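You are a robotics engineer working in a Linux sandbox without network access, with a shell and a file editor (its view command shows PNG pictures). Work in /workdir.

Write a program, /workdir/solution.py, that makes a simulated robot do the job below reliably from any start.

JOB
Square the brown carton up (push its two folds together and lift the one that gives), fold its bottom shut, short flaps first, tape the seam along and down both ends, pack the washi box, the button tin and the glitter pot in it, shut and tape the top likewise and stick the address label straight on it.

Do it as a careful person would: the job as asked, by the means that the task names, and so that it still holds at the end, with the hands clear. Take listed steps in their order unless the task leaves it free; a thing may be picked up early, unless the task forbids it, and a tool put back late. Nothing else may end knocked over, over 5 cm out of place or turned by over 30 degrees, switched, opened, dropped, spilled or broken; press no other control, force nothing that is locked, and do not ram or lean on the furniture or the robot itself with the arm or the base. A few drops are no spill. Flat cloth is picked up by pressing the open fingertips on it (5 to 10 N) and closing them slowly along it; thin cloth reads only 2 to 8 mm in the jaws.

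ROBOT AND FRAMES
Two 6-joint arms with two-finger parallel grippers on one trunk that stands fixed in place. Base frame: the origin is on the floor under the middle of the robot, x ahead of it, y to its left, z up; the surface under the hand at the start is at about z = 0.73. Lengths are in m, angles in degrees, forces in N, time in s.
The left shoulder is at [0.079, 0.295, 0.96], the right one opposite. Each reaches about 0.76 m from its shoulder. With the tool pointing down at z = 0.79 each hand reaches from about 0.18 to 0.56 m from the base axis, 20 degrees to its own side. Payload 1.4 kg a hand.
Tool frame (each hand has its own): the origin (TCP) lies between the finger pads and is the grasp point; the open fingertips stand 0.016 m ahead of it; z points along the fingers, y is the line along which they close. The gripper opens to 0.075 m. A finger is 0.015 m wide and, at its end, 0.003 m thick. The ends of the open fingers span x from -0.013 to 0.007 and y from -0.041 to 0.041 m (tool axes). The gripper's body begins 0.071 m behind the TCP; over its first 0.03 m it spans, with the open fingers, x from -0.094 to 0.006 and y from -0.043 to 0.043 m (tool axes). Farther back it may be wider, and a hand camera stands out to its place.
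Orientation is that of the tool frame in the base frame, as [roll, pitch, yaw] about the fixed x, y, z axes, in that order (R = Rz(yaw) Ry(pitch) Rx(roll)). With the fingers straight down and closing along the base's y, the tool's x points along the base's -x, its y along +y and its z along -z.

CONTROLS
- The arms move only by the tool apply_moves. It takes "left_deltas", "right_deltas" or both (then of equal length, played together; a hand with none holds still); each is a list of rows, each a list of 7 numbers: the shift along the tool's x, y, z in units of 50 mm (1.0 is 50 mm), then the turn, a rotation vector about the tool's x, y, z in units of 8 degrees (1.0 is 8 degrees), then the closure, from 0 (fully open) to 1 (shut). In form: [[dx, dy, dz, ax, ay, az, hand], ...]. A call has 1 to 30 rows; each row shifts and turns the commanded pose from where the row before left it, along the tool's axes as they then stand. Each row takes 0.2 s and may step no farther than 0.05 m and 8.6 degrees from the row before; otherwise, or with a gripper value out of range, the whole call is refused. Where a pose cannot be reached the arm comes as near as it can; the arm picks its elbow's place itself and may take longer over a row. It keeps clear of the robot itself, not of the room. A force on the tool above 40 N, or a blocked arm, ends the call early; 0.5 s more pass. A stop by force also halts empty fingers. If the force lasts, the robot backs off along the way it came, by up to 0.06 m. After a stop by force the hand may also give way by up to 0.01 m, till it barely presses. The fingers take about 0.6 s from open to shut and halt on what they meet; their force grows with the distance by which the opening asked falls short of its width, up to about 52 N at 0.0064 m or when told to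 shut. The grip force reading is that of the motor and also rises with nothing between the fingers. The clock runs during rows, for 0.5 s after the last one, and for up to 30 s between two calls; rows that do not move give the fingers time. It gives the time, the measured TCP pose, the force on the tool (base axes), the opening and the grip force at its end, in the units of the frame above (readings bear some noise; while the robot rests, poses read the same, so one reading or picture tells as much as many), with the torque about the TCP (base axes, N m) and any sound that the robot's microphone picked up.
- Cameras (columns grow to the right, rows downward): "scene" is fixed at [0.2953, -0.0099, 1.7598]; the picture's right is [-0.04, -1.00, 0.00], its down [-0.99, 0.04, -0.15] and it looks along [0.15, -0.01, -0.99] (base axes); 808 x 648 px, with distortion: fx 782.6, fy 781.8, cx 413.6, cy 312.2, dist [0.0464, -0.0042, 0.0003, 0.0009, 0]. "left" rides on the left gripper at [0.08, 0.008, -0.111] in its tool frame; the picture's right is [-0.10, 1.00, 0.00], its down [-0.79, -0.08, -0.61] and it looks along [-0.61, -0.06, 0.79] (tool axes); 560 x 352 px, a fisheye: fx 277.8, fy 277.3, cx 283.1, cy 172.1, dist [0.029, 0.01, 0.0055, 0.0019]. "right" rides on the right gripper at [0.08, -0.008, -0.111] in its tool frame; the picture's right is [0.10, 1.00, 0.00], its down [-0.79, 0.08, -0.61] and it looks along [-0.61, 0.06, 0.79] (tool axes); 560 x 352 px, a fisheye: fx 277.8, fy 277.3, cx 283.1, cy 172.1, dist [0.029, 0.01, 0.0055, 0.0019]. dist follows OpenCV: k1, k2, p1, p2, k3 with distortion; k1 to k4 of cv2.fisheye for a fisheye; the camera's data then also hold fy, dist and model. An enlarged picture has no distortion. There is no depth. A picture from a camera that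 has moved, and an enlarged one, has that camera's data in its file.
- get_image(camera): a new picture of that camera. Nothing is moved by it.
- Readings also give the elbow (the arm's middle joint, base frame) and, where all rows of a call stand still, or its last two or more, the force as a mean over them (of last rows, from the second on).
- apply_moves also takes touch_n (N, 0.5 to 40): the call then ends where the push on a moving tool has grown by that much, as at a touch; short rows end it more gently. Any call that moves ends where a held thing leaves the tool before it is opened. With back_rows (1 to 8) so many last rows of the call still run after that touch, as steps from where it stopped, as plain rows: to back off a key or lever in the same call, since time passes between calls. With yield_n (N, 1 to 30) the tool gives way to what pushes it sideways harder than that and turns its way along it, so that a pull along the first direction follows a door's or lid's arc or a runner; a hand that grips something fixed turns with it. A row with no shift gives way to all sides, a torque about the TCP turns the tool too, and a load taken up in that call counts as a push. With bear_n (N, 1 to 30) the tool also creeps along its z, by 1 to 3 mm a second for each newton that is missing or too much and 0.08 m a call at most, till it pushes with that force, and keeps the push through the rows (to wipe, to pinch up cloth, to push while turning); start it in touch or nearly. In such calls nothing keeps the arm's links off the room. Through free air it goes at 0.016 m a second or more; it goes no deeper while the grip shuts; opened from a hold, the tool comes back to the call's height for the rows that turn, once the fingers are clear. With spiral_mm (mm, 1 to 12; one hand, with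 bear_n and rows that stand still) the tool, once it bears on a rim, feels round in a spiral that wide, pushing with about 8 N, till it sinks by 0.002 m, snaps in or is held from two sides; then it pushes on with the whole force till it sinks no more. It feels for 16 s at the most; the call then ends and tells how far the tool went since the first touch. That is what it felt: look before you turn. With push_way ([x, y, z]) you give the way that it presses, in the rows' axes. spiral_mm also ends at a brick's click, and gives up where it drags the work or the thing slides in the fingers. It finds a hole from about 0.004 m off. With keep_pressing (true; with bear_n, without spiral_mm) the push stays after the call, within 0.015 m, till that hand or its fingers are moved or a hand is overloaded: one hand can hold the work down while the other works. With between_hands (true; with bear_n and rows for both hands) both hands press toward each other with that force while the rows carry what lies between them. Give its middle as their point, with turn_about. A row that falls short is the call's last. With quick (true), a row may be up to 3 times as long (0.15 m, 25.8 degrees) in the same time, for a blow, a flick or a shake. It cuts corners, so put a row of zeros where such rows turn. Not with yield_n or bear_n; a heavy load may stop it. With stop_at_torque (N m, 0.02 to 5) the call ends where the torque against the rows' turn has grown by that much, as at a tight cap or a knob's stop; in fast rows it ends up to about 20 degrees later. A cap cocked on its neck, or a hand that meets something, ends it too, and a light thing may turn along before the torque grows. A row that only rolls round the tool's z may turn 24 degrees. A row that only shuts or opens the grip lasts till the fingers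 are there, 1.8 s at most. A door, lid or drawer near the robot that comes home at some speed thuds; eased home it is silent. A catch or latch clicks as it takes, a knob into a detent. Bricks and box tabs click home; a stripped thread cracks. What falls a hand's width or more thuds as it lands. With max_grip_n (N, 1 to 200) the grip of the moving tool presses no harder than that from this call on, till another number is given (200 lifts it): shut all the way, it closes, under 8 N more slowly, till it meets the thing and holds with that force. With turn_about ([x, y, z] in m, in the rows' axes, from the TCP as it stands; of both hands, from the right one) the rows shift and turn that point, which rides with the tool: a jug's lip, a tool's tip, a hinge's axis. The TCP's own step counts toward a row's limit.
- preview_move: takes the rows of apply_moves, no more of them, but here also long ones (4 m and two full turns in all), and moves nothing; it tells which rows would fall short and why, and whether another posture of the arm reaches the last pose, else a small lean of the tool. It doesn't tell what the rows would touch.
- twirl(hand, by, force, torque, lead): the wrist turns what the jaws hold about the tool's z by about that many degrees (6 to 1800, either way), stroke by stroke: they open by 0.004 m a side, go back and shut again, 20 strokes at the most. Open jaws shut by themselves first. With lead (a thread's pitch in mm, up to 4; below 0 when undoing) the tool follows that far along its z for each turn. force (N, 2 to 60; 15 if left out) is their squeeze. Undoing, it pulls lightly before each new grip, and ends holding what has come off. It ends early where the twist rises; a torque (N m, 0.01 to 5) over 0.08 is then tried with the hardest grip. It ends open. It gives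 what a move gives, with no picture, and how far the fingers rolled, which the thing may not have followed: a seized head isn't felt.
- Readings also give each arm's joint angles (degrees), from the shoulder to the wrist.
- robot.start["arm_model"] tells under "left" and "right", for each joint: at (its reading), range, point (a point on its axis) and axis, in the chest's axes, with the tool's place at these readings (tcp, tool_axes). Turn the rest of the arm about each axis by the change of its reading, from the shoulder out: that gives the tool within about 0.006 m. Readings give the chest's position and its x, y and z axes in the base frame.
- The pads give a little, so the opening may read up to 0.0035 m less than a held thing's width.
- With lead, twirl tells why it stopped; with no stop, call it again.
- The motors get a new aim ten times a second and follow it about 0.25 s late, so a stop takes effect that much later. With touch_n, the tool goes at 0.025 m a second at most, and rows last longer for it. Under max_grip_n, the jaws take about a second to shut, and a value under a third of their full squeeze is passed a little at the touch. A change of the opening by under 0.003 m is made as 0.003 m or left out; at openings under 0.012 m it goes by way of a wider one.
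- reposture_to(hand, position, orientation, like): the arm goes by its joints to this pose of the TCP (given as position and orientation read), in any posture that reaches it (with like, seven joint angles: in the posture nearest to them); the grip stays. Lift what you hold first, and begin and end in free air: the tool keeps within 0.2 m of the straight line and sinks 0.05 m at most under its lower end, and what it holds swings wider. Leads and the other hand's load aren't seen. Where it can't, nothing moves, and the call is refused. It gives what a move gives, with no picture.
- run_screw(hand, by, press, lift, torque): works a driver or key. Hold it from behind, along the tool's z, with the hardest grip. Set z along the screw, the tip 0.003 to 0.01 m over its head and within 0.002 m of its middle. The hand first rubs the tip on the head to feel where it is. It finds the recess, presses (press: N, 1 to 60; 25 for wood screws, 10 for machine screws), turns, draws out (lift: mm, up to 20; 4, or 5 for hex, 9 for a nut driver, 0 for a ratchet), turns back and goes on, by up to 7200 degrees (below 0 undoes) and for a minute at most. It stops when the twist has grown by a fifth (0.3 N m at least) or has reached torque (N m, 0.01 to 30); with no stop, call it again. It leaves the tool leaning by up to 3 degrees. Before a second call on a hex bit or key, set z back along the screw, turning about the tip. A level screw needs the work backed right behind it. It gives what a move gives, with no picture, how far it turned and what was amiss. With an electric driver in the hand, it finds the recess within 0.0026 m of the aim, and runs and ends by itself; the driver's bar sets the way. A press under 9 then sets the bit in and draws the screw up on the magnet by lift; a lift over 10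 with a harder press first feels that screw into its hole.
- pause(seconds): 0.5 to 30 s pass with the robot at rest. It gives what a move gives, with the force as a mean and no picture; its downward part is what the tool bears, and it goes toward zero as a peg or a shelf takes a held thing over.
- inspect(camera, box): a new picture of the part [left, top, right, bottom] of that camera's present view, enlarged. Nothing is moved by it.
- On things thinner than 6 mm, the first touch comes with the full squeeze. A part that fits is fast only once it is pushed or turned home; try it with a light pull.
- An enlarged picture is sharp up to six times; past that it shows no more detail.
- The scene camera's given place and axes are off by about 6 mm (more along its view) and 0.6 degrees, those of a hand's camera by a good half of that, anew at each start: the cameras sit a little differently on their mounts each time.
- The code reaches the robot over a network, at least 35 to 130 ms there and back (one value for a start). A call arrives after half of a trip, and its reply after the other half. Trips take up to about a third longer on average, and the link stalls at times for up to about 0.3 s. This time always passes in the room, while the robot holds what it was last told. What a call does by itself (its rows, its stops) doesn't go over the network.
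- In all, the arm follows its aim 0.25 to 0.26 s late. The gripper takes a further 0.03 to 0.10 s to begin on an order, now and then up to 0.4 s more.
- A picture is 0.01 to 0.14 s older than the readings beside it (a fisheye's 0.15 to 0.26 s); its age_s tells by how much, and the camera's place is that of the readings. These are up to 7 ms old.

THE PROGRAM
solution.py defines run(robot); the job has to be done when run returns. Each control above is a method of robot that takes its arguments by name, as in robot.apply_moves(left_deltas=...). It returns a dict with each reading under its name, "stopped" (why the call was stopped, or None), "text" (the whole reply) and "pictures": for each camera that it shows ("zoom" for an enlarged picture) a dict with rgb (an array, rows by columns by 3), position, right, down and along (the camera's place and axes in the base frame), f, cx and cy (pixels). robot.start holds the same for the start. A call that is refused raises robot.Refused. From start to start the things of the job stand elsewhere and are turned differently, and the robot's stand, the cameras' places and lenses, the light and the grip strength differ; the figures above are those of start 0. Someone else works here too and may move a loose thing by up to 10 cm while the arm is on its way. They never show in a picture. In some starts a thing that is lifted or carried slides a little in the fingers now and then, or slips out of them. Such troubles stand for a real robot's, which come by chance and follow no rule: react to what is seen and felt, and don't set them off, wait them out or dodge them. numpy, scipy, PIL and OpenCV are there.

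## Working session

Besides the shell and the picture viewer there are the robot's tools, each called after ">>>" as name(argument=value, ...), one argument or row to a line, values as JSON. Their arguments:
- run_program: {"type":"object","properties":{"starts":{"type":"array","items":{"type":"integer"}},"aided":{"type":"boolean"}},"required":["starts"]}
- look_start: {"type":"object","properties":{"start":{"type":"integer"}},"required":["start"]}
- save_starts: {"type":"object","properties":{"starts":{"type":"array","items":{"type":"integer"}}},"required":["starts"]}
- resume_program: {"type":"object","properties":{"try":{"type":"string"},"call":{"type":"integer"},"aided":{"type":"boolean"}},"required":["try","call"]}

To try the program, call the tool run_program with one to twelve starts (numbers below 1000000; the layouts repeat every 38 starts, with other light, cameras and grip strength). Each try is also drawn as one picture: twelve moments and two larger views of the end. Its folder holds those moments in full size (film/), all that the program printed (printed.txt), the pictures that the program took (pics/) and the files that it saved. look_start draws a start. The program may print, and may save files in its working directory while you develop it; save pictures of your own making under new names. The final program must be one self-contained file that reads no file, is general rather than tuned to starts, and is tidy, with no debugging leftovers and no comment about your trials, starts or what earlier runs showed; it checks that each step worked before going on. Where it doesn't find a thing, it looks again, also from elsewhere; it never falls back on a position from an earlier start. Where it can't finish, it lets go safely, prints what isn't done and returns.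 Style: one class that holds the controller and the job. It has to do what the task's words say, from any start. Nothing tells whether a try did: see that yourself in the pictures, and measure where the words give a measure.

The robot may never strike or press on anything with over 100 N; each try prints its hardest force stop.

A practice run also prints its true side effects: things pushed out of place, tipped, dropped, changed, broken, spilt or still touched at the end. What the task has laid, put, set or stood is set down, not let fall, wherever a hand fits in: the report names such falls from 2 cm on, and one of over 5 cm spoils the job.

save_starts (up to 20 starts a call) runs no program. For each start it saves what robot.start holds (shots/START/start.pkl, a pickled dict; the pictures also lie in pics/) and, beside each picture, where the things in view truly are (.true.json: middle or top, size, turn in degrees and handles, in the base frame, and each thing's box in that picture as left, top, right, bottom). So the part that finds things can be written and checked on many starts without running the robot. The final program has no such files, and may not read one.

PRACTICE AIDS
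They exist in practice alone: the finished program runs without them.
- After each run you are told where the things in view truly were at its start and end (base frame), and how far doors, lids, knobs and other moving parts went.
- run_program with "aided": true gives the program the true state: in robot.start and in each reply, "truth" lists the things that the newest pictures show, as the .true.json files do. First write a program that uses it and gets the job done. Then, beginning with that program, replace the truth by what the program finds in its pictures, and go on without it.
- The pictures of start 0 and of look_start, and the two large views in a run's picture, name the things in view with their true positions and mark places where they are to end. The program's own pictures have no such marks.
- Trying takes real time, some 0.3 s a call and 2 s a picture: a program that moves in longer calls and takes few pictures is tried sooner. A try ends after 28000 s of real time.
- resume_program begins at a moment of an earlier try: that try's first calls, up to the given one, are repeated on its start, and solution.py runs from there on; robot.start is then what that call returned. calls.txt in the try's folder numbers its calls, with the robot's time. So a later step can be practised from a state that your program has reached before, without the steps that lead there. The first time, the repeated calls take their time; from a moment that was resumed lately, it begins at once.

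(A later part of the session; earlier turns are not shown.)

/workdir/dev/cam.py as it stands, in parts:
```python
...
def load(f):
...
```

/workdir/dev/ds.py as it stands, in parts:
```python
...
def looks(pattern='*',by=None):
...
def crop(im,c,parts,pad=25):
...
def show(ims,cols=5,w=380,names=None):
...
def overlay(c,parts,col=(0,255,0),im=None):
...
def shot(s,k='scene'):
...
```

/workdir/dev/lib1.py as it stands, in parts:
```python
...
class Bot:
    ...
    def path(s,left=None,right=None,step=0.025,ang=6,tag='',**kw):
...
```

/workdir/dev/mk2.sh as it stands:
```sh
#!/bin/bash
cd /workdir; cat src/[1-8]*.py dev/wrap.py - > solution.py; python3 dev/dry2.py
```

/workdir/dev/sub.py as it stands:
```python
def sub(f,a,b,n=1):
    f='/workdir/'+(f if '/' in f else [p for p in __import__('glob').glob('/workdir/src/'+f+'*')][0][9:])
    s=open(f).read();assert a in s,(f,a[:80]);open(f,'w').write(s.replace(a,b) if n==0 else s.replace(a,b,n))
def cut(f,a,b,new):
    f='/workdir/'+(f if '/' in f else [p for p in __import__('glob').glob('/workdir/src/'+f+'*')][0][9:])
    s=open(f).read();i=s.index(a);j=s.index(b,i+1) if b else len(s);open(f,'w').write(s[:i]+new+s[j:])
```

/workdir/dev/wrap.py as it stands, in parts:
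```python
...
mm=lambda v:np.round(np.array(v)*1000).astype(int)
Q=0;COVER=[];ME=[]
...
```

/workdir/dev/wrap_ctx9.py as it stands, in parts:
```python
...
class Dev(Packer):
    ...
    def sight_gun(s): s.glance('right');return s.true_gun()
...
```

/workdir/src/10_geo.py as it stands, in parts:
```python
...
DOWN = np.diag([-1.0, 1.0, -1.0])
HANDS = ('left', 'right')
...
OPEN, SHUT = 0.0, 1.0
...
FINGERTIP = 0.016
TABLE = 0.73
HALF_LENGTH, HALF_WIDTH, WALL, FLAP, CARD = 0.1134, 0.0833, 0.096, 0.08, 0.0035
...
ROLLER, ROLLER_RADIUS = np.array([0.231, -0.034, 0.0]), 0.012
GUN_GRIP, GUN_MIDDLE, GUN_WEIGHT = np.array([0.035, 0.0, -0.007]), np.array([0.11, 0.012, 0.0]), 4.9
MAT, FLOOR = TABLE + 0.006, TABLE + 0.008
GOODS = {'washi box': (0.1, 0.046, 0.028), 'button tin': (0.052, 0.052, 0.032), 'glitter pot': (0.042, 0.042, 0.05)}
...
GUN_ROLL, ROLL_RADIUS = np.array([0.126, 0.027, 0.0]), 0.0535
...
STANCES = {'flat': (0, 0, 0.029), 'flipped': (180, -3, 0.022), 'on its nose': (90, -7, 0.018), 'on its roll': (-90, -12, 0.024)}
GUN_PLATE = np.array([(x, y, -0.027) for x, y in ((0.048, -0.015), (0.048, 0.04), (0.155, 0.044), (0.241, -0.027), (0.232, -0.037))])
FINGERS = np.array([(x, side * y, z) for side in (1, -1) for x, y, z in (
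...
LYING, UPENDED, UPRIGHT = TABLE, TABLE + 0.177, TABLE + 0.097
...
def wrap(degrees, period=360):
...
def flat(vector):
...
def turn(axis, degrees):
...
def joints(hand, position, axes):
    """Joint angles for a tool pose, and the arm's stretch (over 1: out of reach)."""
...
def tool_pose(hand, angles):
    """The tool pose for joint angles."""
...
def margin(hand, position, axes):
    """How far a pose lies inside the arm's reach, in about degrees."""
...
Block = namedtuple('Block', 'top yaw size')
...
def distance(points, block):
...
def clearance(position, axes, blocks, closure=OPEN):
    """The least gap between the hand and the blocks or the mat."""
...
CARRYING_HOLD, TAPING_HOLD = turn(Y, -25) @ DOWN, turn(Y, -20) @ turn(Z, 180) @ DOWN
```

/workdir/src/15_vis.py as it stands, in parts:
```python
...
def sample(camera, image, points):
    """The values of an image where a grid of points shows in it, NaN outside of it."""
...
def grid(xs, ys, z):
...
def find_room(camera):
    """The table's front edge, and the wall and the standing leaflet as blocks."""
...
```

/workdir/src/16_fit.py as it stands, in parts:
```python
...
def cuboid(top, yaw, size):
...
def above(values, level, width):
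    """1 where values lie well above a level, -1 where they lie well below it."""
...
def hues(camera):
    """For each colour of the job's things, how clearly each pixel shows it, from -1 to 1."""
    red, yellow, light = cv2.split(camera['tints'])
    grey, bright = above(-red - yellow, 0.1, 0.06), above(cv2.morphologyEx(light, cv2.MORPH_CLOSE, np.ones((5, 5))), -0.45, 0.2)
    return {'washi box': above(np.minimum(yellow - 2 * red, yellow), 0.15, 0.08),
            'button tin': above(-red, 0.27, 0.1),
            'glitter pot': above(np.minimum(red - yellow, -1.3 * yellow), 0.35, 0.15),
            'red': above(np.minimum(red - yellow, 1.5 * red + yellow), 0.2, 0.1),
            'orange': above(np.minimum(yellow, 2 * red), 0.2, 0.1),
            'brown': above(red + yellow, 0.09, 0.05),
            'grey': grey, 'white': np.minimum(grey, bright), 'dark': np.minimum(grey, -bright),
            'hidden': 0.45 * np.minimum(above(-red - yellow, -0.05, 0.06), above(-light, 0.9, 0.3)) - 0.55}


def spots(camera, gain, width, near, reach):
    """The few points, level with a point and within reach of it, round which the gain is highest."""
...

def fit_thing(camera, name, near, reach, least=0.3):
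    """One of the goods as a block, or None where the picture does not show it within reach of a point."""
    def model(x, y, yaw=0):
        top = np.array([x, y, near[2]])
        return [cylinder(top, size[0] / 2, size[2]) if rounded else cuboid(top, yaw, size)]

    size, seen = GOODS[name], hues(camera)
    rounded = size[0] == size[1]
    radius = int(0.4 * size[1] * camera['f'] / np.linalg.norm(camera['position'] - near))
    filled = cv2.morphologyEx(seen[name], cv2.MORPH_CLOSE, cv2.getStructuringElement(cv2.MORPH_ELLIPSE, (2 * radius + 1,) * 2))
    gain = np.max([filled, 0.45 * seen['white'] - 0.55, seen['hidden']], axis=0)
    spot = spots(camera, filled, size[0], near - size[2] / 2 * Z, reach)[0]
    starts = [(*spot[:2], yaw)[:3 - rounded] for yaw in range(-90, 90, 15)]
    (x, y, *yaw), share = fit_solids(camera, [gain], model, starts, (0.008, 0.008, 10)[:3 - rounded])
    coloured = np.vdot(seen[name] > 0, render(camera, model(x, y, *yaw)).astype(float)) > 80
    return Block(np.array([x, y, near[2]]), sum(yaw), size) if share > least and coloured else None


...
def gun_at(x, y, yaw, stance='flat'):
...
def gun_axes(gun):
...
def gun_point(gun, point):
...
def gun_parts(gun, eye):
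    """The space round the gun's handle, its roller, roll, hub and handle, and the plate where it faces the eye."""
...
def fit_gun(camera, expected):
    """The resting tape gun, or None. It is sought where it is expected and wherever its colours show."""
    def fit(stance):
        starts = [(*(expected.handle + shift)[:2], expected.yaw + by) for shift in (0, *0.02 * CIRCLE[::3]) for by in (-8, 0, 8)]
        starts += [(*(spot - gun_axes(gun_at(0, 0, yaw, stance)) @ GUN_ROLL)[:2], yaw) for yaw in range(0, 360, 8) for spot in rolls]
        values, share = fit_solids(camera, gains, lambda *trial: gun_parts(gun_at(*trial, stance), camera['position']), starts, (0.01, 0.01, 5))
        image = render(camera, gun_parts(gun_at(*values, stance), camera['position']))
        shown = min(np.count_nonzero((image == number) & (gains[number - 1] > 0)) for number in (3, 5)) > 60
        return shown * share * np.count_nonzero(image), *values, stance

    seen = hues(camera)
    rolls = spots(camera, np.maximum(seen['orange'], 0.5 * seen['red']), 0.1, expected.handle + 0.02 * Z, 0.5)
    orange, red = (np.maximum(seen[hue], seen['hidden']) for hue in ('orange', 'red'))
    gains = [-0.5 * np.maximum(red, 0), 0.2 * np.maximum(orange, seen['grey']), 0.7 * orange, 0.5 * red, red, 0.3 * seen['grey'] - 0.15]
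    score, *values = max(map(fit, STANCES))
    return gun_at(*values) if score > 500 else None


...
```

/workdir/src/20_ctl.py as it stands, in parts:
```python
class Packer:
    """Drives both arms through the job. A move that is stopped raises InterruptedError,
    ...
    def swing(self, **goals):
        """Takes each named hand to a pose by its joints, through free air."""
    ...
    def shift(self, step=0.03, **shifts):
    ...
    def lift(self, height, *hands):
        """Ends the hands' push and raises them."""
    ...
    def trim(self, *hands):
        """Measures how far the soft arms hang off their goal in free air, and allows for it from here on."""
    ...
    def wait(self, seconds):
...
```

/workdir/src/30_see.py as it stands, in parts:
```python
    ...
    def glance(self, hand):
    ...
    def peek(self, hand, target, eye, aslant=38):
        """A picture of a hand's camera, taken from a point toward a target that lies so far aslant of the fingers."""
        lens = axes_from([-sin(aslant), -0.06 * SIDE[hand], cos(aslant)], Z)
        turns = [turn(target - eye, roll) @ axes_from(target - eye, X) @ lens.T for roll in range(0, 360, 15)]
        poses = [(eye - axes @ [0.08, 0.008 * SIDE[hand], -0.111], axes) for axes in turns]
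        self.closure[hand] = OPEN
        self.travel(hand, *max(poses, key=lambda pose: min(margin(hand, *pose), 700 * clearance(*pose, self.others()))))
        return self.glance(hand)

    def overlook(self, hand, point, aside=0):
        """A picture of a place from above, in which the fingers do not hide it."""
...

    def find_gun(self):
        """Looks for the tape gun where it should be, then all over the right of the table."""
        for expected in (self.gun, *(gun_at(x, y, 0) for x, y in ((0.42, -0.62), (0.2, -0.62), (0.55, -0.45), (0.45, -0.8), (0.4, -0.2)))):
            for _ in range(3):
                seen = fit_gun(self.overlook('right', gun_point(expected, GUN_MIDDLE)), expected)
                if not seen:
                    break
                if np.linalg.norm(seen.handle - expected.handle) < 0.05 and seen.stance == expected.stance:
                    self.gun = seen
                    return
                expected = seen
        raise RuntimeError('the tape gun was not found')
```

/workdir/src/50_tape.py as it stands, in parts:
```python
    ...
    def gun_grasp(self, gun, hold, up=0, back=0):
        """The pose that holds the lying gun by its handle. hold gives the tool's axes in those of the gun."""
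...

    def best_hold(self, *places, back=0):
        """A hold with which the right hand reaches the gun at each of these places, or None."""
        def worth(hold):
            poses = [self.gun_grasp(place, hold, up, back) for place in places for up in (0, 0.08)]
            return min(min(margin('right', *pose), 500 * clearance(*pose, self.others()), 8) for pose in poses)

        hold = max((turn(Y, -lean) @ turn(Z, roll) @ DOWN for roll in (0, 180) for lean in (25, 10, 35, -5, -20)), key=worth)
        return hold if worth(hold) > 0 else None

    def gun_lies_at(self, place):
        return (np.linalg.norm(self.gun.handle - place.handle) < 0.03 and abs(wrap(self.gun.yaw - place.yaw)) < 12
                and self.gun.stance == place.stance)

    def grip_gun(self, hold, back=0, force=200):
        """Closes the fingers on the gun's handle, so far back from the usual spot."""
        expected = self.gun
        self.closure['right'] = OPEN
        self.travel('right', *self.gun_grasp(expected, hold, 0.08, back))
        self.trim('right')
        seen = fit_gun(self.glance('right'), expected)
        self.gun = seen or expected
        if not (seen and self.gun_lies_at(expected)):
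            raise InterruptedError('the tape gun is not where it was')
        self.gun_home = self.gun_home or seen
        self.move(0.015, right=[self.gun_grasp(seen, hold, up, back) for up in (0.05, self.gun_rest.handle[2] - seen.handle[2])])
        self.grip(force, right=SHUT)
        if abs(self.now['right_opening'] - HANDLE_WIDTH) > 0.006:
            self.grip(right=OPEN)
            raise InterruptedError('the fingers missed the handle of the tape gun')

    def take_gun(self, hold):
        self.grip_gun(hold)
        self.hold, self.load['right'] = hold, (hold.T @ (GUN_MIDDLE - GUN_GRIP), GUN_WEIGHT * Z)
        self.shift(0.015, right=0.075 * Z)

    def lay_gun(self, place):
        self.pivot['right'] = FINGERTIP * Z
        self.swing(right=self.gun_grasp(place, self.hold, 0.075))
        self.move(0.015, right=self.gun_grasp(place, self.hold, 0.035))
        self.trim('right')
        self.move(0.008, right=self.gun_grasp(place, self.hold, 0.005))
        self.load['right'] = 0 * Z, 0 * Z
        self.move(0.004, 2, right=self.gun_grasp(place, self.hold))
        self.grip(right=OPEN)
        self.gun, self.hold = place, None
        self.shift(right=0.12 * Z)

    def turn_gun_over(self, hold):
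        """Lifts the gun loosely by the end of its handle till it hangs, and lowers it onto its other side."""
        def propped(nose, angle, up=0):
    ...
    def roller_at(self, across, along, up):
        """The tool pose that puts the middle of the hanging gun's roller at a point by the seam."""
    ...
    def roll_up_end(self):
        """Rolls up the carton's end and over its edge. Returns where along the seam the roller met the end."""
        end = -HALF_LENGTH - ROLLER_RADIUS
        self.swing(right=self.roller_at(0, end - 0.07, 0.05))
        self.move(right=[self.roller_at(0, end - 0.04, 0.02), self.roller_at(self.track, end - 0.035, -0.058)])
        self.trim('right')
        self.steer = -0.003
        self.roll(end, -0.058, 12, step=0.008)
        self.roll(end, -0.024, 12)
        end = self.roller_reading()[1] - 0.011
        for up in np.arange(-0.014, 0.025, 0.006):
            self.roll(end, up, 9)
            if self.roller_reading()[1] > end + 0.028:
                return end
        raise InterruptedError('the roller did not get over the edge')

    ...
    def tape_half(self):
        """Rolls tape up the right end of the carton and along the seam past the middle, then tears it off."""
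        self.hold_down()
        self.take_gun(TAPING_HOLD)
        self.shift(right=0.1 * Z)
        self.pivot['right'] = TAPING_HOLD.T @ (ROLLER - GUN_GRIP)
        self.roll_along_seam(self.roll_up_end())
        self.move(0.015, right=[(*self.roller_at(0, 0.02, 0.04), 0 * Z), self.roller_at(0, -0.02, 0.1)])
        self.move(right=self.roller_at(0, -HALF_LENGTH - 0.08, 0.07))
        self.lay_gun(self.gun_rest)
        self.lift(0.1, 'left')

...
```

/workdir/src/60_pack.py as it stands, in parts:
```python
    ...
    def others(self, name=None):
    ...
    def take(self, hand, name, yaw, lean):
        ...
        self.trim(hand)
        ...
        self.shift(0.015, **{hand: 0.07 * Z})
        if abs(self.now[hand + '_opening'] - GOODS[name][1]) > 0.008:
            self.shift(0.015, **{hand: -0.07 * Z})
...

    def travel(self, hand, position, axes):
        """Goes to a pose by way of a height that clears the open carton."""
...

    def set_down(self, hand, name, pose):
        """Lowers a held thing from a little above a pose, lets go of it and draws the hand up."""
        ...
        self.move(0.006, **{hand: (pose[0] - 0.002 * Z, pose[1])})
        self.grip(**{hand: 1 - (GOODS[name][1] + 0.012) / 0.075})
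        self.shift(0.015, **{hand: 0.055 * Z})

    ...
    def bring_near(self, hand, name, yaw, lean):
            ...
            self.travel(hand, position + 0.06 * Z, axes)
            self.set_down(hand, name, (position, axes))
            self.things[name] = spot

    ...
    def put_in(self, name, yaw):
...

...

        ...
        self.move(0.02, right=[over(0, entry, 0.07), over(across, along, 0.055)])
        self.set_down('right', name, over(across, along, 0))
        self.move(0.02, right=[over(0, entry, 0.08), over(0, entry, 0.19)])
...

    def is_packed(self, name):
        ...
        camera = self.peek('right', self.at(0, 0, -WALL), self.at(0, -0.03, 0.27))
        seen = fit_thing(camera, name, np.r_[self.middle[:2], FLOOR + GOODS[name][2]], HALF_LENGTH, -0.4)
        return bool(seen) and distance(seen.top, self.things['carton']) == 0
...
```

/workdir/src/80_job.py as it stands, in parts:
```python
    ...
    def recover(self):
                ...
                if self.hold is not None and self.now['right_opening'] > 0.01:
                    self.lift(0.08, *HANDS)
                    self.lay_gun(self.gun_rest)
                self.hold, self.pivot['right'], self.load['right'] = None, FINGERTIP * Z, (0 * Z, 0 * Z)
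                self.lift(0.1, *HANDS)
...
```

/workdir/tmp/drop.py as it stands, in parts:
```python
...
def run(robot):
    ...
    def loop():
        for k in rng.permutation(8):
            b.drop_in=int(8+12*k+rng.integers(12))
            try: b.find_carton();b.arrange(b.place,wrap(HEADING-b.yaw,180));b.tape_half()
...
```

View /workdir/tmp/m.png

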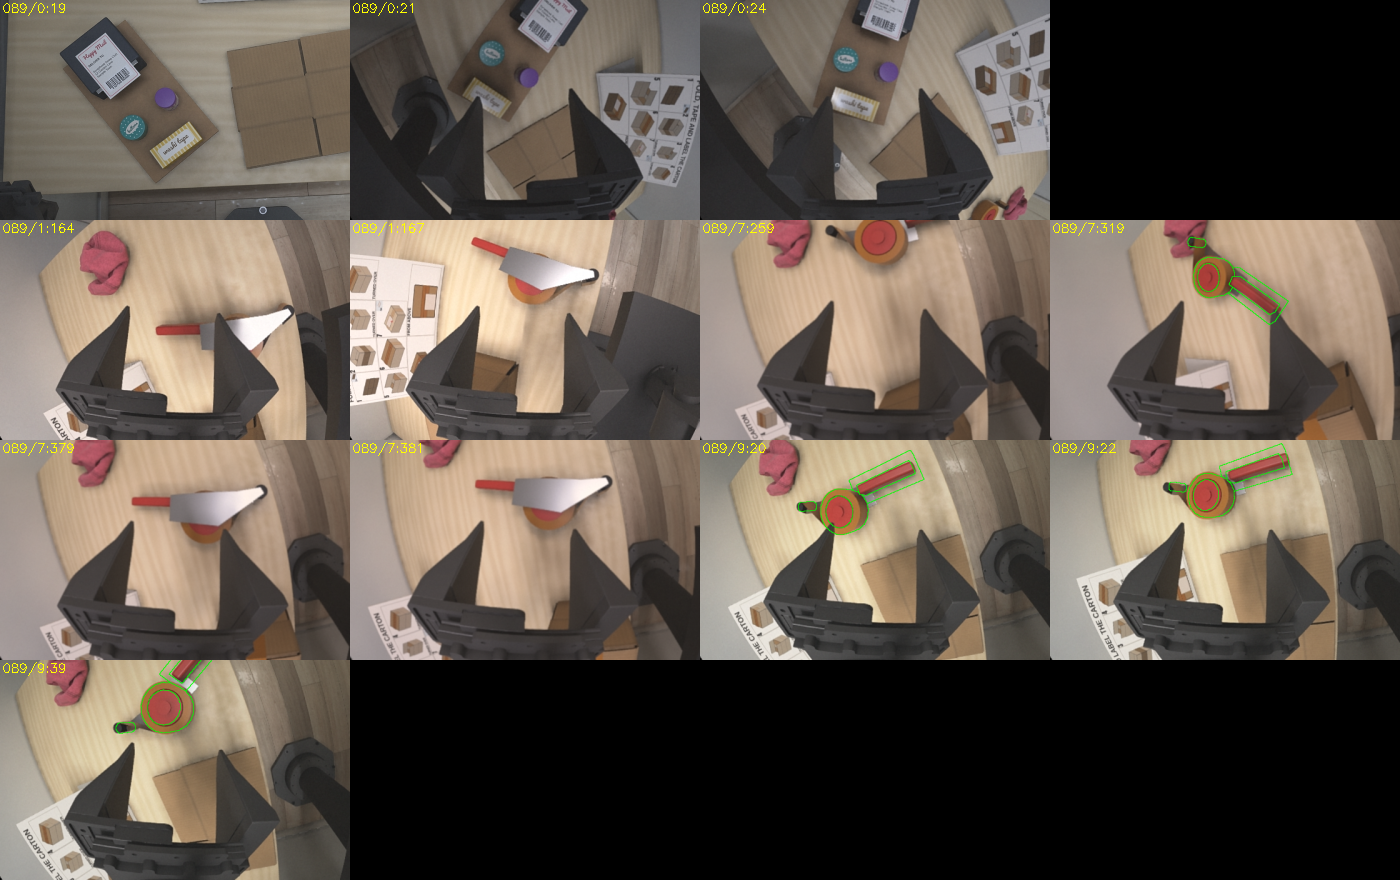

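```bash
cd /workdir && cat > tmp/a.py <<'E'
exec(open('/workdir/dev/ds.py').read())
A=[]
for s in range(58):
    c,T,inview=shot(s);e,w,l=find_room(c)
    if not {'washi box','button tin','glitter pot','address label'}<=inview: continue
    seen=sample(c,c['tints'],grid(np.arange(.5,1,.005),np.arange(-.5,.3,.005),TABLE)).reshape(-1,3);seen=seen[(seen[:,0]+seen[:,1]<-.12)&(seen[:,2]>-.45)];W=np.median(seen,0)
    t=T['washi box'];top=np.r_[t['centre'][:2],MAT+.028];R=turn(Z,t['yaw'])
    P=grid(np.arange(-.048,.049,.002),np.arange(-.021,.022,.002),0);v=sample(c,c['tints'],top+P@R.T)
    rim=(abs(P[...,0])>.042)|(abs(P[...,1])>.017);mid=(abs(P[...,0])<.035)&(abs(P[...,1])<.012)
    if np.median(v[...,2])<-.6: continue
    h=[]
    for k in('left','right'):
        ch=shot(s,k)[0];h.append(np.median(ch['tints'][285:300,130:170].reshape(-1,3),0)[:2].sum())
    A.append(np.r_[s,W[:2],np.median(v[rim],0),np.median(v[mid],0),h])
A=np.array(A);A=A[np.argsort(A[:,1]+A[:,2])];print(len(A));print(A[::2].round(2))
E
OMP_NUM_THREADS=1 python3 tmp/a.py
```

```text
48
[[12.   -0.08 -0.16 -0.06 -0.13 -0.43 -0.04 -0.07 -0.09 -0.25 -0.27]
 [39.   -0.07 -0.15  0.01  0.13 -0.28 -0.07 -0.14 -0.19 -0.29 -0.31]
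 [53.   -0.07 -0.14  0.01  0.07 -0.19 -0.06 -0.09  0.04 -0.28 -0.29]
 [21.   -0.07 -0.14  0.03  0.29  0.04 -0.07 -0.12  0.22 -0.28 -0.29]
 [ 2.   -0.07 -0.14 -0.02  0.03 -0.27 -0.06 -0.12 -0.01 -0.26 -0.32]
 [29.   -0.07 -0.14 -0.06 -0.11 -0.56 -0.05 -0.1  -0.11 -0.25 -0.26]
 [24.   -0.07 -0.14  0.05  0.04 -0.19 -0.03 -0.03  0.13 -0.27 -0.25]
 [11.   -0.07 -0.14  0.12  0.41 -0.52 -0.02  0.01  0.04 -0.27 -0.24]
 [36.   -0.07 -0.14  0.04  0.21 -0.38 -0.05 -0.09 -0.13 -0.28 -0.29]
 [10.   -0.07 -0.14  0.02  0.12  0.08 -0.05 -0.1   0.17 -0.27 -0.27]
 [47.   -0.07 -0.14  0.03  0.23 -0.25 -0.06 -0.12 -0.07 -0.24 -0.26]
 [20.   -0.06 -0.14 -0.07 -0.12 -0.59 -0.08 -0.18 -0.54 -0.26 -0.28]
 [22.   -0.06 -0.14  0.08  0.07 -0.51 -0.03 -0.06  0.01 -0.26 -0.25]
 [26.   -0.06 -0.14  0.04  0.15 -0.12 -0.06 -0.1   0.06 -0.24 -0.25]
 [51.   -0.06 -0.14 -0.    0.15  0.08 -0.07 -0.14  0.19 -0.27 -0.27]
 [56.   -0.06 -0.13 -0.03 -0.03 -0.71 -0.08 -0.14 -0.38 -0.44 -0.29]
 [ 6.   -0.06 -0.13  0.07  0.15 -0.27 -0.04 -0.08  0.06 -0.28 -0.26]
 [33.   -0.06 -0.13  0.03  0.32  0.03 -0.03 -0.04  0.13 -0.41 -0.25]
 [ 0.   -0.06 -0.13  0.04  0.09 -0.4  -0.04 -0.08 -0.18 -0.24 -0.23]
 [ 3.   -0.07 -0.13  0.05  0.06 -0.3  -0.02  0.    0.04 -0.26 -0.24]
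 [14.   -0.06 -0.14 -0.06 -0.1   0.24 -0.07 -0.17  0.27 -0.25 -0.27]
 [40.   -0.06 -0.13  0.05  0.06 -0.34 -0.02  0.03  0.1  -0.24 -0.22]
 [30.   -0.06 -0.13  0.04  0.06 -0.17 -0.02 -0.03 -0.04 -0.26 -0.3 ]
 [48.   -0.06 -0.13  0.02  0.04  0.04 -0.04 -0.05  0.1  -0.2  -0.28]]
```

```bash
cd /workdir && cat > dev/bt.py <<'E'
# benchmark of the goods' fit: bt.py PATTERN name
exec(open('/workdir/dev/ds.py').read())
from multiprocessing import Pool
names=[n for n in GOODS if sys.argv[2] in n];_f=fit_solids;Q=[0]
def fit_solids(*a): r=_f(*a);Q[0]=r[1];return r
def one(run):
    out=[];last=None
    for d in looks(run):
      by=set(d['by'])
      if not by&{'find_thing','take','is_packed'}: continue
      if 'find_thing' in by and d['cam']=='scene':
          if last==d['n']-1: last=d['n'];continue
          last=d['n']
      for n in names:
        t=d['T'].get(n);c=d['camera']
        if not t or n not in d['things']: continue
        top=np.array(t['centre'])+GOODS[n][2]/2*Z;near=d['things'][n][0]
        if 'is_packed' in by: a=(np.r_[d['middle'][:2],FLOOR+GOODS[n][2]],HALF_LENGTH,-.4);k='in'
        elif 'take' in by: a=(near,.12);k='take'
        else: a=(near,.25);k=c.get('model','scene')[:5]
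        if np.linalg.norm((a[0]-top)[:2])>a[1] or k=='take' and np.linalg.norm((d['pose'][d['cam']][0]-top)[:2])>.05: continue
        r=fit_thing(c,n,*a);e=np.linalg.norm((r.top-top)[:2])*1000 if r else 999;y=abs(wrap(r.yaw-t['yaw'],180)) if r and n[0]=='w' else 0
        bad=e>25 or y>8
        out.append((d['name'],k,round(e),round(y),round(float(Q[0]),2),crop(overlay(c,[cuboid(*r)]) if r else c['rgb'],c,[cuboid(top,0,(.1,.1,.03))]) if bad else None))
    return out
R=sum(Pool(2).map(one,[os.path.basename(p) for p in sorted(glob.glob('/workdir/data/'+sys.argv[1]))],1),[])
for k in sorted({r[1] for r in R}):
    G=[r for r in R if r[1]==k and r[-1] is None]
    if G: print(k,len(G),'mm',np.percentile([r[2] for r in G],[50,90]),'deg',np.percentile([r[3] for r in G],[50,90]),'Q',np.percentile([r[4] for r in G],[0,10,50]))
B=[r for r in R if r[-1] is not None];print([r[:5] for r in B])
if B: show([r[-1] for r in B[:16]],8,170,[r[0] for r in B])
E
export OMP_NUM_THREADS=1; python3 dev/bt.py '08*' washi
cat > tmp/e.py <<'E'
exec(open('/workdir/dev/sub.py').read())
sub('16',"above(np.minimum(yellow - 2 * red, yellow), 0.15, 0.08)","above(np.minimum(yellow - 2 * red, yellow), np.interp(light, [-1.5, -0.5], [0.15, 0.09]), 0.05)")
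E
python3 tmp/e.py; python3 dev/bt.py '08*' washi
```

```text
fishe 3 mm [17.  20.2] deg [2.  2.8] Q [0.58 0.61 0.73]
in 1 mm [8. 8.] deg [1. 1.] Q [-0.24 -0.24 -0.24]
scene 43 mm [4. 6.] deg [2. 3.] Q [0.31 0.62 0.66]
take 35 mm [ 6. 13.] deg [1. 3.] Q [0.48 0.69 0.83]
[('081/13:338', 'scene', 999, 0, 0.21), ('081/13:349', 'scene', 999, 0, 0.22), ('081/13:360', 'scene', 999, 0, 0.22), ('081/13:371', 'scene', 999, 0, 0.22), ('081/13:382', 'scene', 999, 0, 0.22), ('081/13:393', 'scene', 999, 0, 0.22), ('081/13:404', 'scene', 999, 0, 0.22), ('081/13:415', 'scene', 999, 0, 0.22), ('081/22:393', 'in', 999, 0, -0.18), ('081/22:397', 'scene', 999, 0, 0.0), ('081/22:403', 'scene', 999, 0, 0.0), ('081/22:411', 'in', 999, 0, -0.12), ('081/22:415', 'scene', 999, 0, 0.0), ('081/22:425', 'in', 999, 0, -0.36), ('081/22:429', 'scene', 999, 0, 0.0), ('081/22:437', 'in', 999, 0, -0.34), ('081/22:441', 'scene', 999, 0, 0.0), ('081/22:451', 'in', 999, 0, -0.35), ('081/22:455', 'scene', 999, 0, 0.0), ('081/22:463', 'in', 999, 0, -0.35), ('081/22:467', 'scene', 999, 0, 0.0), ('085/0:313', 'in', 39, 81, -0.23), ('085/12:16', 'scene', 8, 9, 0.44), ('085/22:394', 'in', 53, 78, -0.17), ('086/12:16', 'scene', 8, 9, 0.44), ('086/13:450', 'in', 24, 28, -0.14), ('087/1:314', 'in', 999, 0, -0.26), ('087/1:316', 'scene', 999, 0, -0.09), ('087/12:16', 'scene', 8, 8, 0.44), ('087/18:313', 'in', 999, 0, -0.1), ('087/18:315', 'scene', 999, 0, -0.42), ('087/26:332', 'in', 999, 0, -0.1), ('089/0:17', 'scene', 999, 0, 0.28)]
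fishe 3 mm [15.  15.8] deg [1.  2.6] Q [0.85  0.852 0.86 ]
in 4 mm [7.  9.1] deg [2.5 3.7] Q [-0.12  -0.078  0.055]
scene 47 mm [4. 6.] deg [1. 2.] Q [0.62 0.75 0.82]
take 35 mm [ 6. 13.] deg [1. 3.] Q [0.69  0.814 0.92 ]
[('081/13:338', 'scene', 999, 0, 0.25), ('081/13:349', 'scene', 999, 0, 0.25), ('081/13:360', 'scene', 999, 0, 0.24), ('081/13:371', 'scene', 999, 0, 0.25), ('081/13:382', 'scene', 999, 0, 0.25), ('081/13:393', 'scene', 999, 0, 0.25), ('081/13:404', 'scene', 999, 0, 0.25), ('081/13:415', 'scene', 999, 0, 0.25), ('081/22:397', 'scene', 999, 0, 0.0), ('081/22:403', 'scene', 999, 0, 0.0), ('081/22:411', 'in', 77, 22, -0.08), ('081/22:415', 'scene', 999, 0, 0.0), ('081/22:425', 'in', 999, 0, -0.3), ('081/22:429', 'scene', 999, 0, 0.0), ('081/22:437', 'in', 999, 0, -0.3), ('081/22:441', 'scene', 999, 0, 0.0), ('081/22:451', 'in', 999, 0, -0.29), ('081/22:455', 'scene', 999, 0, 0.0), ('081/22:463', 'in', 999, 0, -0.29), ('081/22:467', 'scene', 999, 0, 0.0), ('086/13:450', 'in', 12, 10, 0.05), ('087/1:314', 'in', 40, 27, -0.21), ('087/1:316', 'scene', 999, 0, -0.07), ('087/18:313', 'in', 58, 41, -0.04), ('087/18:315', 'scene', 999, 0, -0.18), ('087/26:332', 'in', 999, 0, -0.1)]
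```

View /workdir/tmp/m.png

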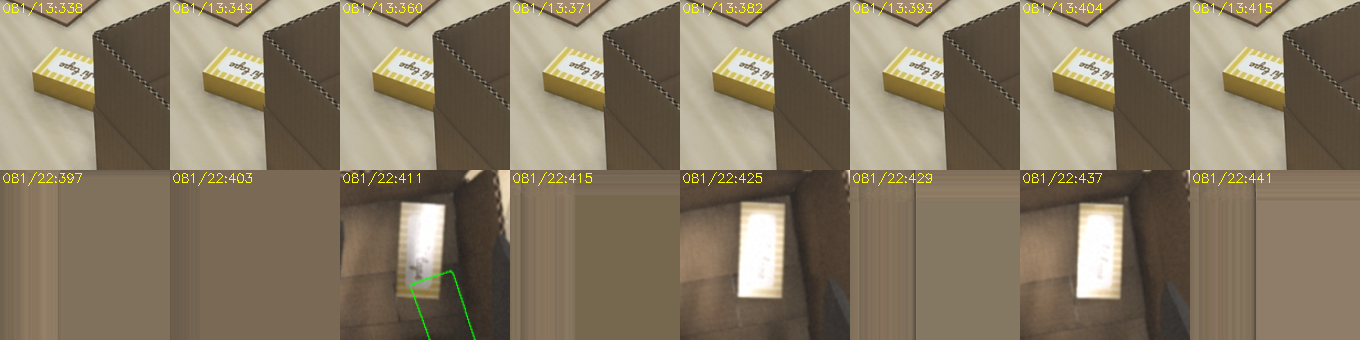

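```bash
cd /workdir && cat > tmp/e.py <<'E'
exec(open('/workdir/dev/sub.py').read())
sub('16',"def fit_thing(camera, name, near, reach, least=0.3):","def fit_thing(camera, name, near, reach, inside=False):")
sub('16','''within reach of a point."""
    def model(x, y, yaw=0):''','''within reach of a point.

    Inside the dark carton less of it needs to show, and the pale washi box glares."""
    def model(x, y, yaw=0):''')
sub('16','''    rounded = size[0] == size[1]
''','''    rounded = size[0] == size[1]
    if inside and not rounded:
        seen[name] = np.maximum(seen[name], seen['glare'])
''')
sub('16',"share > least and","share > (-0.4 if inside else 0.3) and")
sub('16',"            'hidden':","            'glare': np.minimum(above(-red - yellow, 0, 0.05), above(light, 0, 0.1)),\n            'hidden':")
sub('60',"HALF_LENGTH, -0.4)","HALF_LENGTH, True)")
sub('60',"if abs(self.now[hand + '_opening'] - GOODS[name][1]) > 0.008:","if min(abs(self.now[hand + '_opening'] - width) for width in GOODS[name]) > 0.007:")
sub('60',"1 - (GOODS[name][1] + 0.012) / 0.075","1 - (self.now[hand + '_opening'] + 0.013) / 0.075")
s=open('/workdir/src/60_pack.py').read().replace("set_down(self, hand, name, pose)","set_down(self, hand, pose)").replace("set_down(hand, name,","set_down(hand,").replace("set_down('right', name,","set_down('right',");open('/workdir/src/60_pack.py','w').write(s)
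sub('30','''self.others()))))
        return self.glance(hand)''','''self.others()))))
        self.wait(0.5)
        return self.glance(hand)''')
sub('16',"0.7 * orange, 0.5 * red, red, 0.3 * seen['grey'] - 0.15]","0.7 * np.maximum(orange, red - 1), 0.5 * red,\n             red, 0.3 * np.maximum(seen['white'], seen['grey'] - 0.8)]")
sub('16',"'orange': above(np.minimum(yellow, 2 * red), 0.2, 0.1)","'orange': above(np.minimum(yellow, 2 * red), 0.16, 0.07)")
sub('16',"    return gun_at(*values) if score > 500 else None","    return gun_at(*values) if score > 350 else None")
E
python3 tmp/e.py; sed -i 's/HALF_LENGTH,-.4)/HALF_LENGTH,True)/' dev/bt.py; export OMP_NUM_THREADS=1; python3 dev/bt.py '08[15-7]*' washi | sed "s/('[0-9/:]*', 'scene'[^)]*), //g"; N=30 python3 dev/bg.py '08[3-9]*'
```

```text
fishe 3 mm [15.  15.8] deg [1.  2.6] Q [0.85  0.852 0.86 ]
in 13 mm [7. 8.] deg [2. 4.] Q [0.53  0.552 0.66 ]
scene 43 mm [4. 6.] deg [1. 2.] Q [0.62 0.75 0.82]
take 35 mm [ 6. 13.] deg [1. 3.] Q [0.69  0.814 0.92 ]
[('087/18:315', 'scene', 999, 0, -0.18)]
105 70 mm [10.931 16.281 20.339] deg [1.4   3.31  4.724] s 1.8084270522707984
086/13:747 None None None 90; 086/13:750 None None None 90; 086/13:752 on its roll [ 0 -8  6] -8.1 90; 086/5:178 None None None 177; 086/5:181 None None None 177; 086/5:183 None None None 177; 086/5:185 None None None 177; 087/12:181 None None None 176; 087/12:184 None None None 176; 087/12:187 None None None 176; 087/12:190 None None None 176; 089/1:164 None None None 176; 089/1:167 None None None 176; 089/7:319 flat [ 34 -13   0] -3.3 0; 089/7:379 None None None 176; 089/7:381 None None None 176; 089/9:20 flat [26 -8  0] 4.3 0; 089/9:22 flat [ 57 -15   0] -0.4 0; 089/9:39 flat [ 28 -30   0] 4.1 0; 
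odd ok: [('083/5:210', 'flipped'), ('089/7:389', 'flipped'), ('089/7:413', 'flipped'), ('089/7:437', 'flipped'), ('089/7:461', 'flipped')]
```

```bash
cd /workdir && cat > tmp/a.py <<'E'
exec(open('/workdir/dev/ds.py').read())
ims=[]
for run,n in(('089_start7',381),('089_start1',167),('087_start12',187),('086_start13',752)):
  for d in looks(run):
    if d['n']!=n: continue
    c=d['camera'];t=d['T']['red tape gun'];g=gun_at(*t['handles'][0][:2],t['yaw'],'flipped' if t['tilt']>135 else 'on its nose');h=hues(c);P=gun_parts(g,c['position'])
    v=np.uint8(127+127*np.dstack([h['red'],h['orange'],h['white']]))
    ims+=[crop(overlay(c,P),c,P,10),crop(v,c,P,10)]
    print(spots(c,np.maximum(h['orange'],.5*h['red']),.1,d['gun'][0]+.02*Z,.5)[:,:2].ravel(),gun_point(g,GUN_ROLL))
show(ims,4,330)
E
OMP_NUM_THREADS=1 python3 tmp/a.py
```

```text
[ 0.674 -0.729  0.458 -0.485  0.542 -0.585  0.478 -0.245] [ 0.453 -0.526  0.759]
[ 0.355 -0.383  0.631 -0.307  0.455 -0.463  0.407 -0.211] [ 0.345 -0.417  0.759]
[ 0.634 -0.817  0.538 -0.589  0.626 -0.385  0.462 -0.313] [ 0.531 -0.603  0.759]
[ 0.705 -0.496  0.609 -0.772  0.501 -0.216  0.249 -1.132] [ 0.697 -0.512  0.79 ]
```

View /workdir/tmp/m.png

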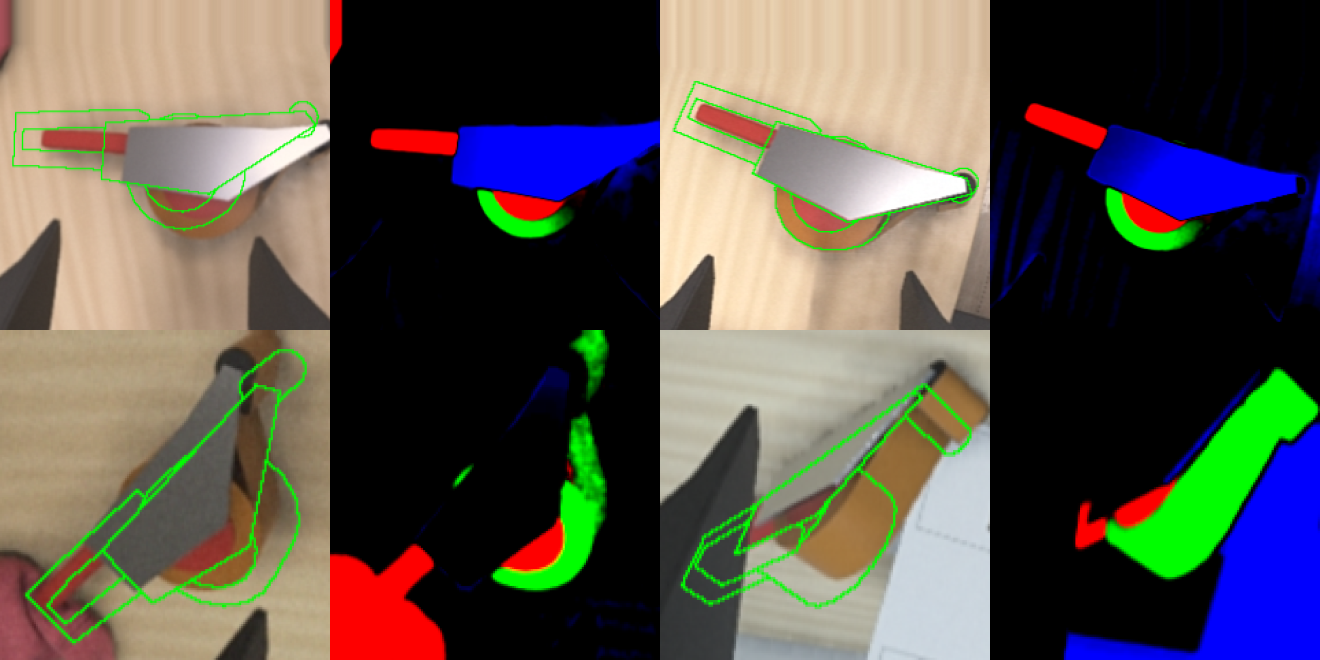

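```bash
cd /workdir && cat > tmp/e.py <<'E'
exec(open('/workdir/dev/sub.py').read())
sub('16',"""        starts += [(*(spot - gun_axes(gun_at(0, 0, yaw, stance)) @ GUN_ROLL)[:2], yaw) for yaw in range(0, 360, 8) for spot in rolls]
""","""        anchors = (GUN_ROLL + 0.035 * Y, 0 * Y) if stance == 'flipped' else (GUN_ROLL, GUN_ROLL + 0.03 * X)
        starts += [(*(spot - gun_axes(gun_at(0, 0, yaw, stance)) @ anchor)[:2], yaw)
                   for spot, anchor, yaw in product(coloured, anchors, range(0, 360, 8))]
""")
sub('16',"    rolls = spots(camera, np.maximum(seen['orange'], 0.5 * seen['red']), 0.1, expected.handle + 0.02 * Z, 0.5)","    coloured = spots(camera, np.maximum(seen['orange'], seen['red']), 0.08, expected.handle + 0.02 * Z, 0.5)")
sub('16',"0.7 * np.maximum(orange, red - 1), 0.5 * red,\n             red, 0.3 * np.maximum(seen['white'], seen['grey'] - 0.8)]","0.7 * np.maximum(orange, red - 1),\n             0.5 * np.maximum(red, orange - 1), red, 0.3 * seen['grey'] - 0.1]")
sub('16',"return gun_at(*values) if score > 350 else None","return gun_at(*values) if score > 400 else None")
s=open('/workdir/src/30_see.py').read();s=s[:s.index('    def find_gun(')]+'''    def sight_gun(self, expected):
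        """The gun as it shows from over its handle, or from higher up where that is out of reach."""
        hold = self.best_hold(expected) if expected.stance == 'flat' else None
        if hold is None:
            return fit_gun(self.overlook('right', gun_point(expected, GUN_MIDDLE)), expected)
        self.closure['right'] = OPEN
        self.travel('right', *self.gun_grasp(expected, hold, 0.13))
        self.wait(0.5)
        return fit_gun(self.glance('right'), expected)

    def find_gun(self):
        """Looks for the tape gun where it should be, then all over the right of the table, till two looks agree."""
        for place in (None, (0.45, -0.62), (0.4, -0.45), (0.65, -0.55), (0.35, -0.78), (0.6, -0.75), (0.5, -0.2)):
            guess = fit_gun(self.overlook('right', np.r_[place, TABLE]), gun_at(*place, 0)) if place else self.gun
            for _ in range(3):
                seen = guess and self.sight_gun(guess)
                if seen and np.linalg.norm(seen.handle - guess.handle) < 0.05 and seen.stance[:3] == guess.stance[:3]:
                    self.gun = seen
                    return
                guess = seen
        raise RuntimeError('the tape gun was not found')
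''';open('/workdir/src/30_see.py','w').write(s)
cut('50','    def best_hold(','    def gun_lies_at(','''    def best_hold(self, *places, back=0):
        """A hold with which the right hand reaches the gun at each of these places, or None."""
        def worth(hold):
            poses = [self.gun_grasp(place, hold, up, back) for place in places for up in (0, 0.08)]
            return min(min(margin('right', *pose), 500 * clearance(*pose, self.others()), 8) for pose in poses)

        leans = (25, 10, 35, -5, -20, -33, -45)[:7 if back else 5]
        hold = max((turn(Y, -lean) @ turn(Z, roll) @ DOWN for roll in (0, 180) for lean in leans), key=worth)
        return hold if worth(hold) > 0 else None

''')
cut('50','    def take_gun(','        self.trim(\'right\')\n        self.move(0.008, right=self.gun_grasp(place, self.hold, 0.005))','''    def take_gun(self, hold):
        self.grip_gun(hold)
        self.hold, self.load['right'] = hold, (hold.T @ (GUN_MIDDLE - GUN_GRIP), GUN_WEIGHT * Z)
        self.shift(0.015, right=0.05 * Z)

    def skim(self, pose):
        """Carries the gun to a pose, its roller on a straight line and all of it low over the table."""
        ends = [self.goal['right'], pose]
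        outline = (GUN_OUTLINE - GUN_GRIP) @ self.hold
        rollers = np.linspace(*(position + axes @ outline[0] for position, axes in ends), 7)
        heights = np.linspace(*((position + outline @ axes.T)[:, 2].min() for position, axes in ends), 7)
        turns = [tool_pose('right', angles)[1] for angles in np.linspace(*(joints('right', *end)[0] for end in ends), 7)]
        self.move(0.045, 8, right=[(flat(roller - axes @ outline[0]) + (height - (outline @ axes[2]).min()) * Z, axes)
                                   for roller, height, axes in zip(rollers, heights, turns)][1:])

    def lay_gun(self, place):
        self.pivot['right'] = FINGERTIP * Z
        self.skim(self.gun_grasp(place, self.hold, 0.045))
''')
sub('10',"GUN_PLATE =","GUN_OUTLINE = np.array([ROLLER] + [(x, y, z) for z in (-0.03, 0.03) for x, y in (\n    (-0.062, 0), (0.1, 0.078), (0.15, 0.078), (0.245, -0.03), (0.235, -0.047))])\nGUN_PLATE =")
sub('50','''        self.swing(right=self.roller_at(0, end - 0.07, 0.05))
        self.move(right=[self.roller_at(0, end - 0.04, 0.02), self.roller_at(self.track, end - 0.035, -0.058)])
''','''        self.skim(self.roller_at(0, end - 0.05, TABLE + 0.05 - self.level))
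        self.move(right=self.roller_at(self.track, end - 0.035, -0.058))
''')
sub('50','''        self.shift(right=0.1 * Z)
        self.pivot['right'] = TAPING''','''        self.pivot['right'] = TAPING''')
sub('50','''        self.move(right=self.roller_at(0, -HALF_LENGTH - 0.08, 0.07))
''','''        self.move(right=[self.roller_at(0, -HALF_LENGTH - aside, up) for aside, up in (
            (-0.06, 0.045), (0.03, 0.045), (0.062, 0), (0.062, TABLE + 0.05 - self.level))])
''')
sub('50','''        ends = [self.goal['right'], pose]
''','''        self.sag['right'], ends = (0 * Z, np.eye(3)), [self.goal['right'], pose]
''')
sub('80','''                    self.lift(0.08, *HANDS)
''','''                    self.lift(0.08, *HANDS)
                    self.swing(right=self.gun_grasp(self.gun_rest, self.hold, 0.1))
''')
E
python3 tmp/e.py; export OMP_NUM_THREADS=1; N=30 python3 dev/bg.py '08[6-9]*'; cat > tmp/a.py <<'E'
import sys;sys.path.insert(0,'/workdir');from solution import *
P=Packer.__new__(Packer);P.hold=TAPING_HOLD;P.sag={};P.yaw=15
for rest,pl,lv in((.3,(.405,-.15),UPENDED),(.4,(.47,-.21),UPENDED)):
    P.level=lv;P.middle=np.r_[pl,lv+.004];P.goal={'right':P.gun_grasp(gun_at(rest,-.65,24),P.hold,.05)}
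    def move(*a,right):
        for p,R in right:
            o=p+(GUN_OUTLINE-GUN_GRIP)@P.hold@R.T;B=Block(P.middle,15,(.167,.227,.18))
            print(mm(p),joints('right',p,R)[0].round(),round(margin('right',p,R)),mm(o[:,2].min()-TABLE),mm(distance(o,B).min()),mm(clearance(p,R,[B])))
    P.move=move;P.skim(P.roller_at(0,-.175,TABLE+.05-lv))
E
dev/mk2.sh < tmp/drop.py | tail -1; python3 tmp/a.py
```

```text
85 56 mm [11.402 18.038 22.56 ] deg [1.4  3.25 4.78] s 2.715854358673096
086/13:747 None None None 90; 086/13:750 None None None 90; 086/13:752 on its roll [-12 -19   6] -14.4 90; 086/5:178 None None None 177; 086/5:181 flipped [-29 -16  -1] -4.0 177; 086/5:185 None None None 177; 087/12:184 flipped [-32 -12   1] -0.3 176; 087/12:190 None None None 176; 089/1:164 None None None 176; 089/7:319 flat [ 33 -14   0] -2.6 0; 089/9:20 flat [26 -8  0] 4.0 0; 089/9:22 flat [ 59 -15   0] 0.0 0; 089/9:39 flat [ 29 -30   0] 4.6 0; 
odd ok: [('086/5:183', 'flipped'), ('087/12:181', 'flipped'), ('087/12:187', 'flipped'), ('089/1:167', 'flipped'), ('089/7:379', 'flipped'), ('089/7:381', 'flipped'), ('089/7:389', 'flipped'), ('089/7:413', 'flipped'), ('089/7:437', 'flipped'), ('089/7:461', 'flipped')]
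dry ok 147 calls 265 s
[ 352 -658  819] [-65.  47.  85.  41.  64.  70.] 47 47 237 79
[ 394 -666  844] [-61.  49.  76.  39.  58.  51.] 49 46 223 97
[ 443 -646  874] [-56.  48.  75.  33.  51.  36.] 49 44 175 129
[ 484 -594  899] [-49.  40.  84.  20.  46.  22.] 44 43 132 164
[ 500 -513  917] [-41.  29. 104.   0.  42.  10.] 40 41 89 156
[ 483 -413  957] [-32.  11. 125. -16.  40.  -3.] 38 39 48 130
[ 448 -669  816] [-56.  61.  60.  49.  64.  79.] 39 47 193 74
[ 485 -687  838] [-55.  72.  35.  55.  57.  59.] 8 46 191 88
[ 530 -678  869] [-51.  80.  14.  59.  51.  41.] -7 44 151 120
[ 564 -637  897] [-46.  68.  34.  41.  45.  25.] 8 43 117 159
[ 573 -565  913] [-40.  49.  71.  13.  41.  10.] 39 41 81 152
[ 548 -473  957] [-34.  27. 101.  -8.  38.  -4.] 36 39 48 130
```

```bash
cd /workdir && cat > tmp/e.py <<'E'
exec(open('/workdir/dev/sub.py').read())
cut('50','    def skim(','    def lay_gun(','''    def skim(self, pose):
        """Carries the gun to a pose by the arm's joints, low over the table and without swinging out to the left."""
        outline = (GUN_OUTLINE - GUN_GRIP) @ self.hold
        way = [tool_pose('right', angles) for angles in np.linspace(*(joints('right', *end)[0] for end in (self.goal['right'], pose)), 7)]
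        bounds = np.array([(0, position[1] + (outline @ axes[1]).max(), position[2] + (outline @ axes[2]).min()) for position, axes in way])
        wanted = np.linspace(bounds[0], bounds[-1], 7)
        wanted[:, 1] = np.minimum(bounds[:, 1], wanted[:, 1].max())
        self.sag['right'] = 0 * Z, np.eye(3)
        self.move(0.045, 8, right=[(position + shift, axes) for (position, axes), shift in zip(way, wanted - bounds)][1:])

''')
E
python3 tmp/e.py; dev/mk2.sh < tmp/drop.py | tail -1; python3 tmp/a.py
```

```text
dry ok 147 calls 265 s
[ 374 -607  819] [-59.  39.  98.  32.  65.  76.] 42 47 189 79
[ 408 -572  844] [-53.  34. 104.  22.  60.  60.] 58 46 136 97
[ 435 -535  874] [-48.  28. 109.  13.  55.  45.] 53 44 65 129
[ 455 -499  899] [-43.  23. 114.   3.  50.  29.] 48 43 33 141
[ 472 -460  917] [-38.  18. 120.  -8.  45.  13.] 43 41 31 135
[ 483 -413  957] [-32.  11. 125. -16.  40.  -3.] 38 39 48 130
[ 464 -609  816] [-50.  51.  79.  37.  65.  86.] 32 47 140 74
[ 488 -580  838] [-47.  47.  84.  26.  60.  68.] 50 46 89 88
[ 506 -573  869] [-45.  45.  83.  22.  53.  48.] 51 44 43 120
[ 521 -561  897] [-44.  42.  83.  16.  47.  28.] 45 43 32 148
[ 535 -523  913] [-40.  36.  93.   3.  42.  11.] 40 41 31 141
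[ 548 -473  957] [-34.  27. 101.  -8.  38.  -4.] 36 39 48 130
```

```bash
cd /workdir && cat > tmp/e.py <<'E'
exec(open('/workdir/dev/sub.py').read())
sub('50',"wanted[:, 1] = np.minimum(bounds[:, 1], wanted[:, 1].max())","wanted[1:-1, 1] = np.minimum(bounds[1:-1, 1], wanted[:, 1].max() - 0.015)")
E
python3 tmp/e.py; sed -i 's/for k in rng.permutation(8):/for k in (1,3,2,13,4,12,7,14,10,11,9,2):/; s/int(8+12\*k+rng.integers(12))/int(2+7*k+rng.integers(7))/' tmp/drop.py; dev/mk2.sh < tmp/drop.py | tail -1
```

```text
dry ok 144 calls 262 s
```

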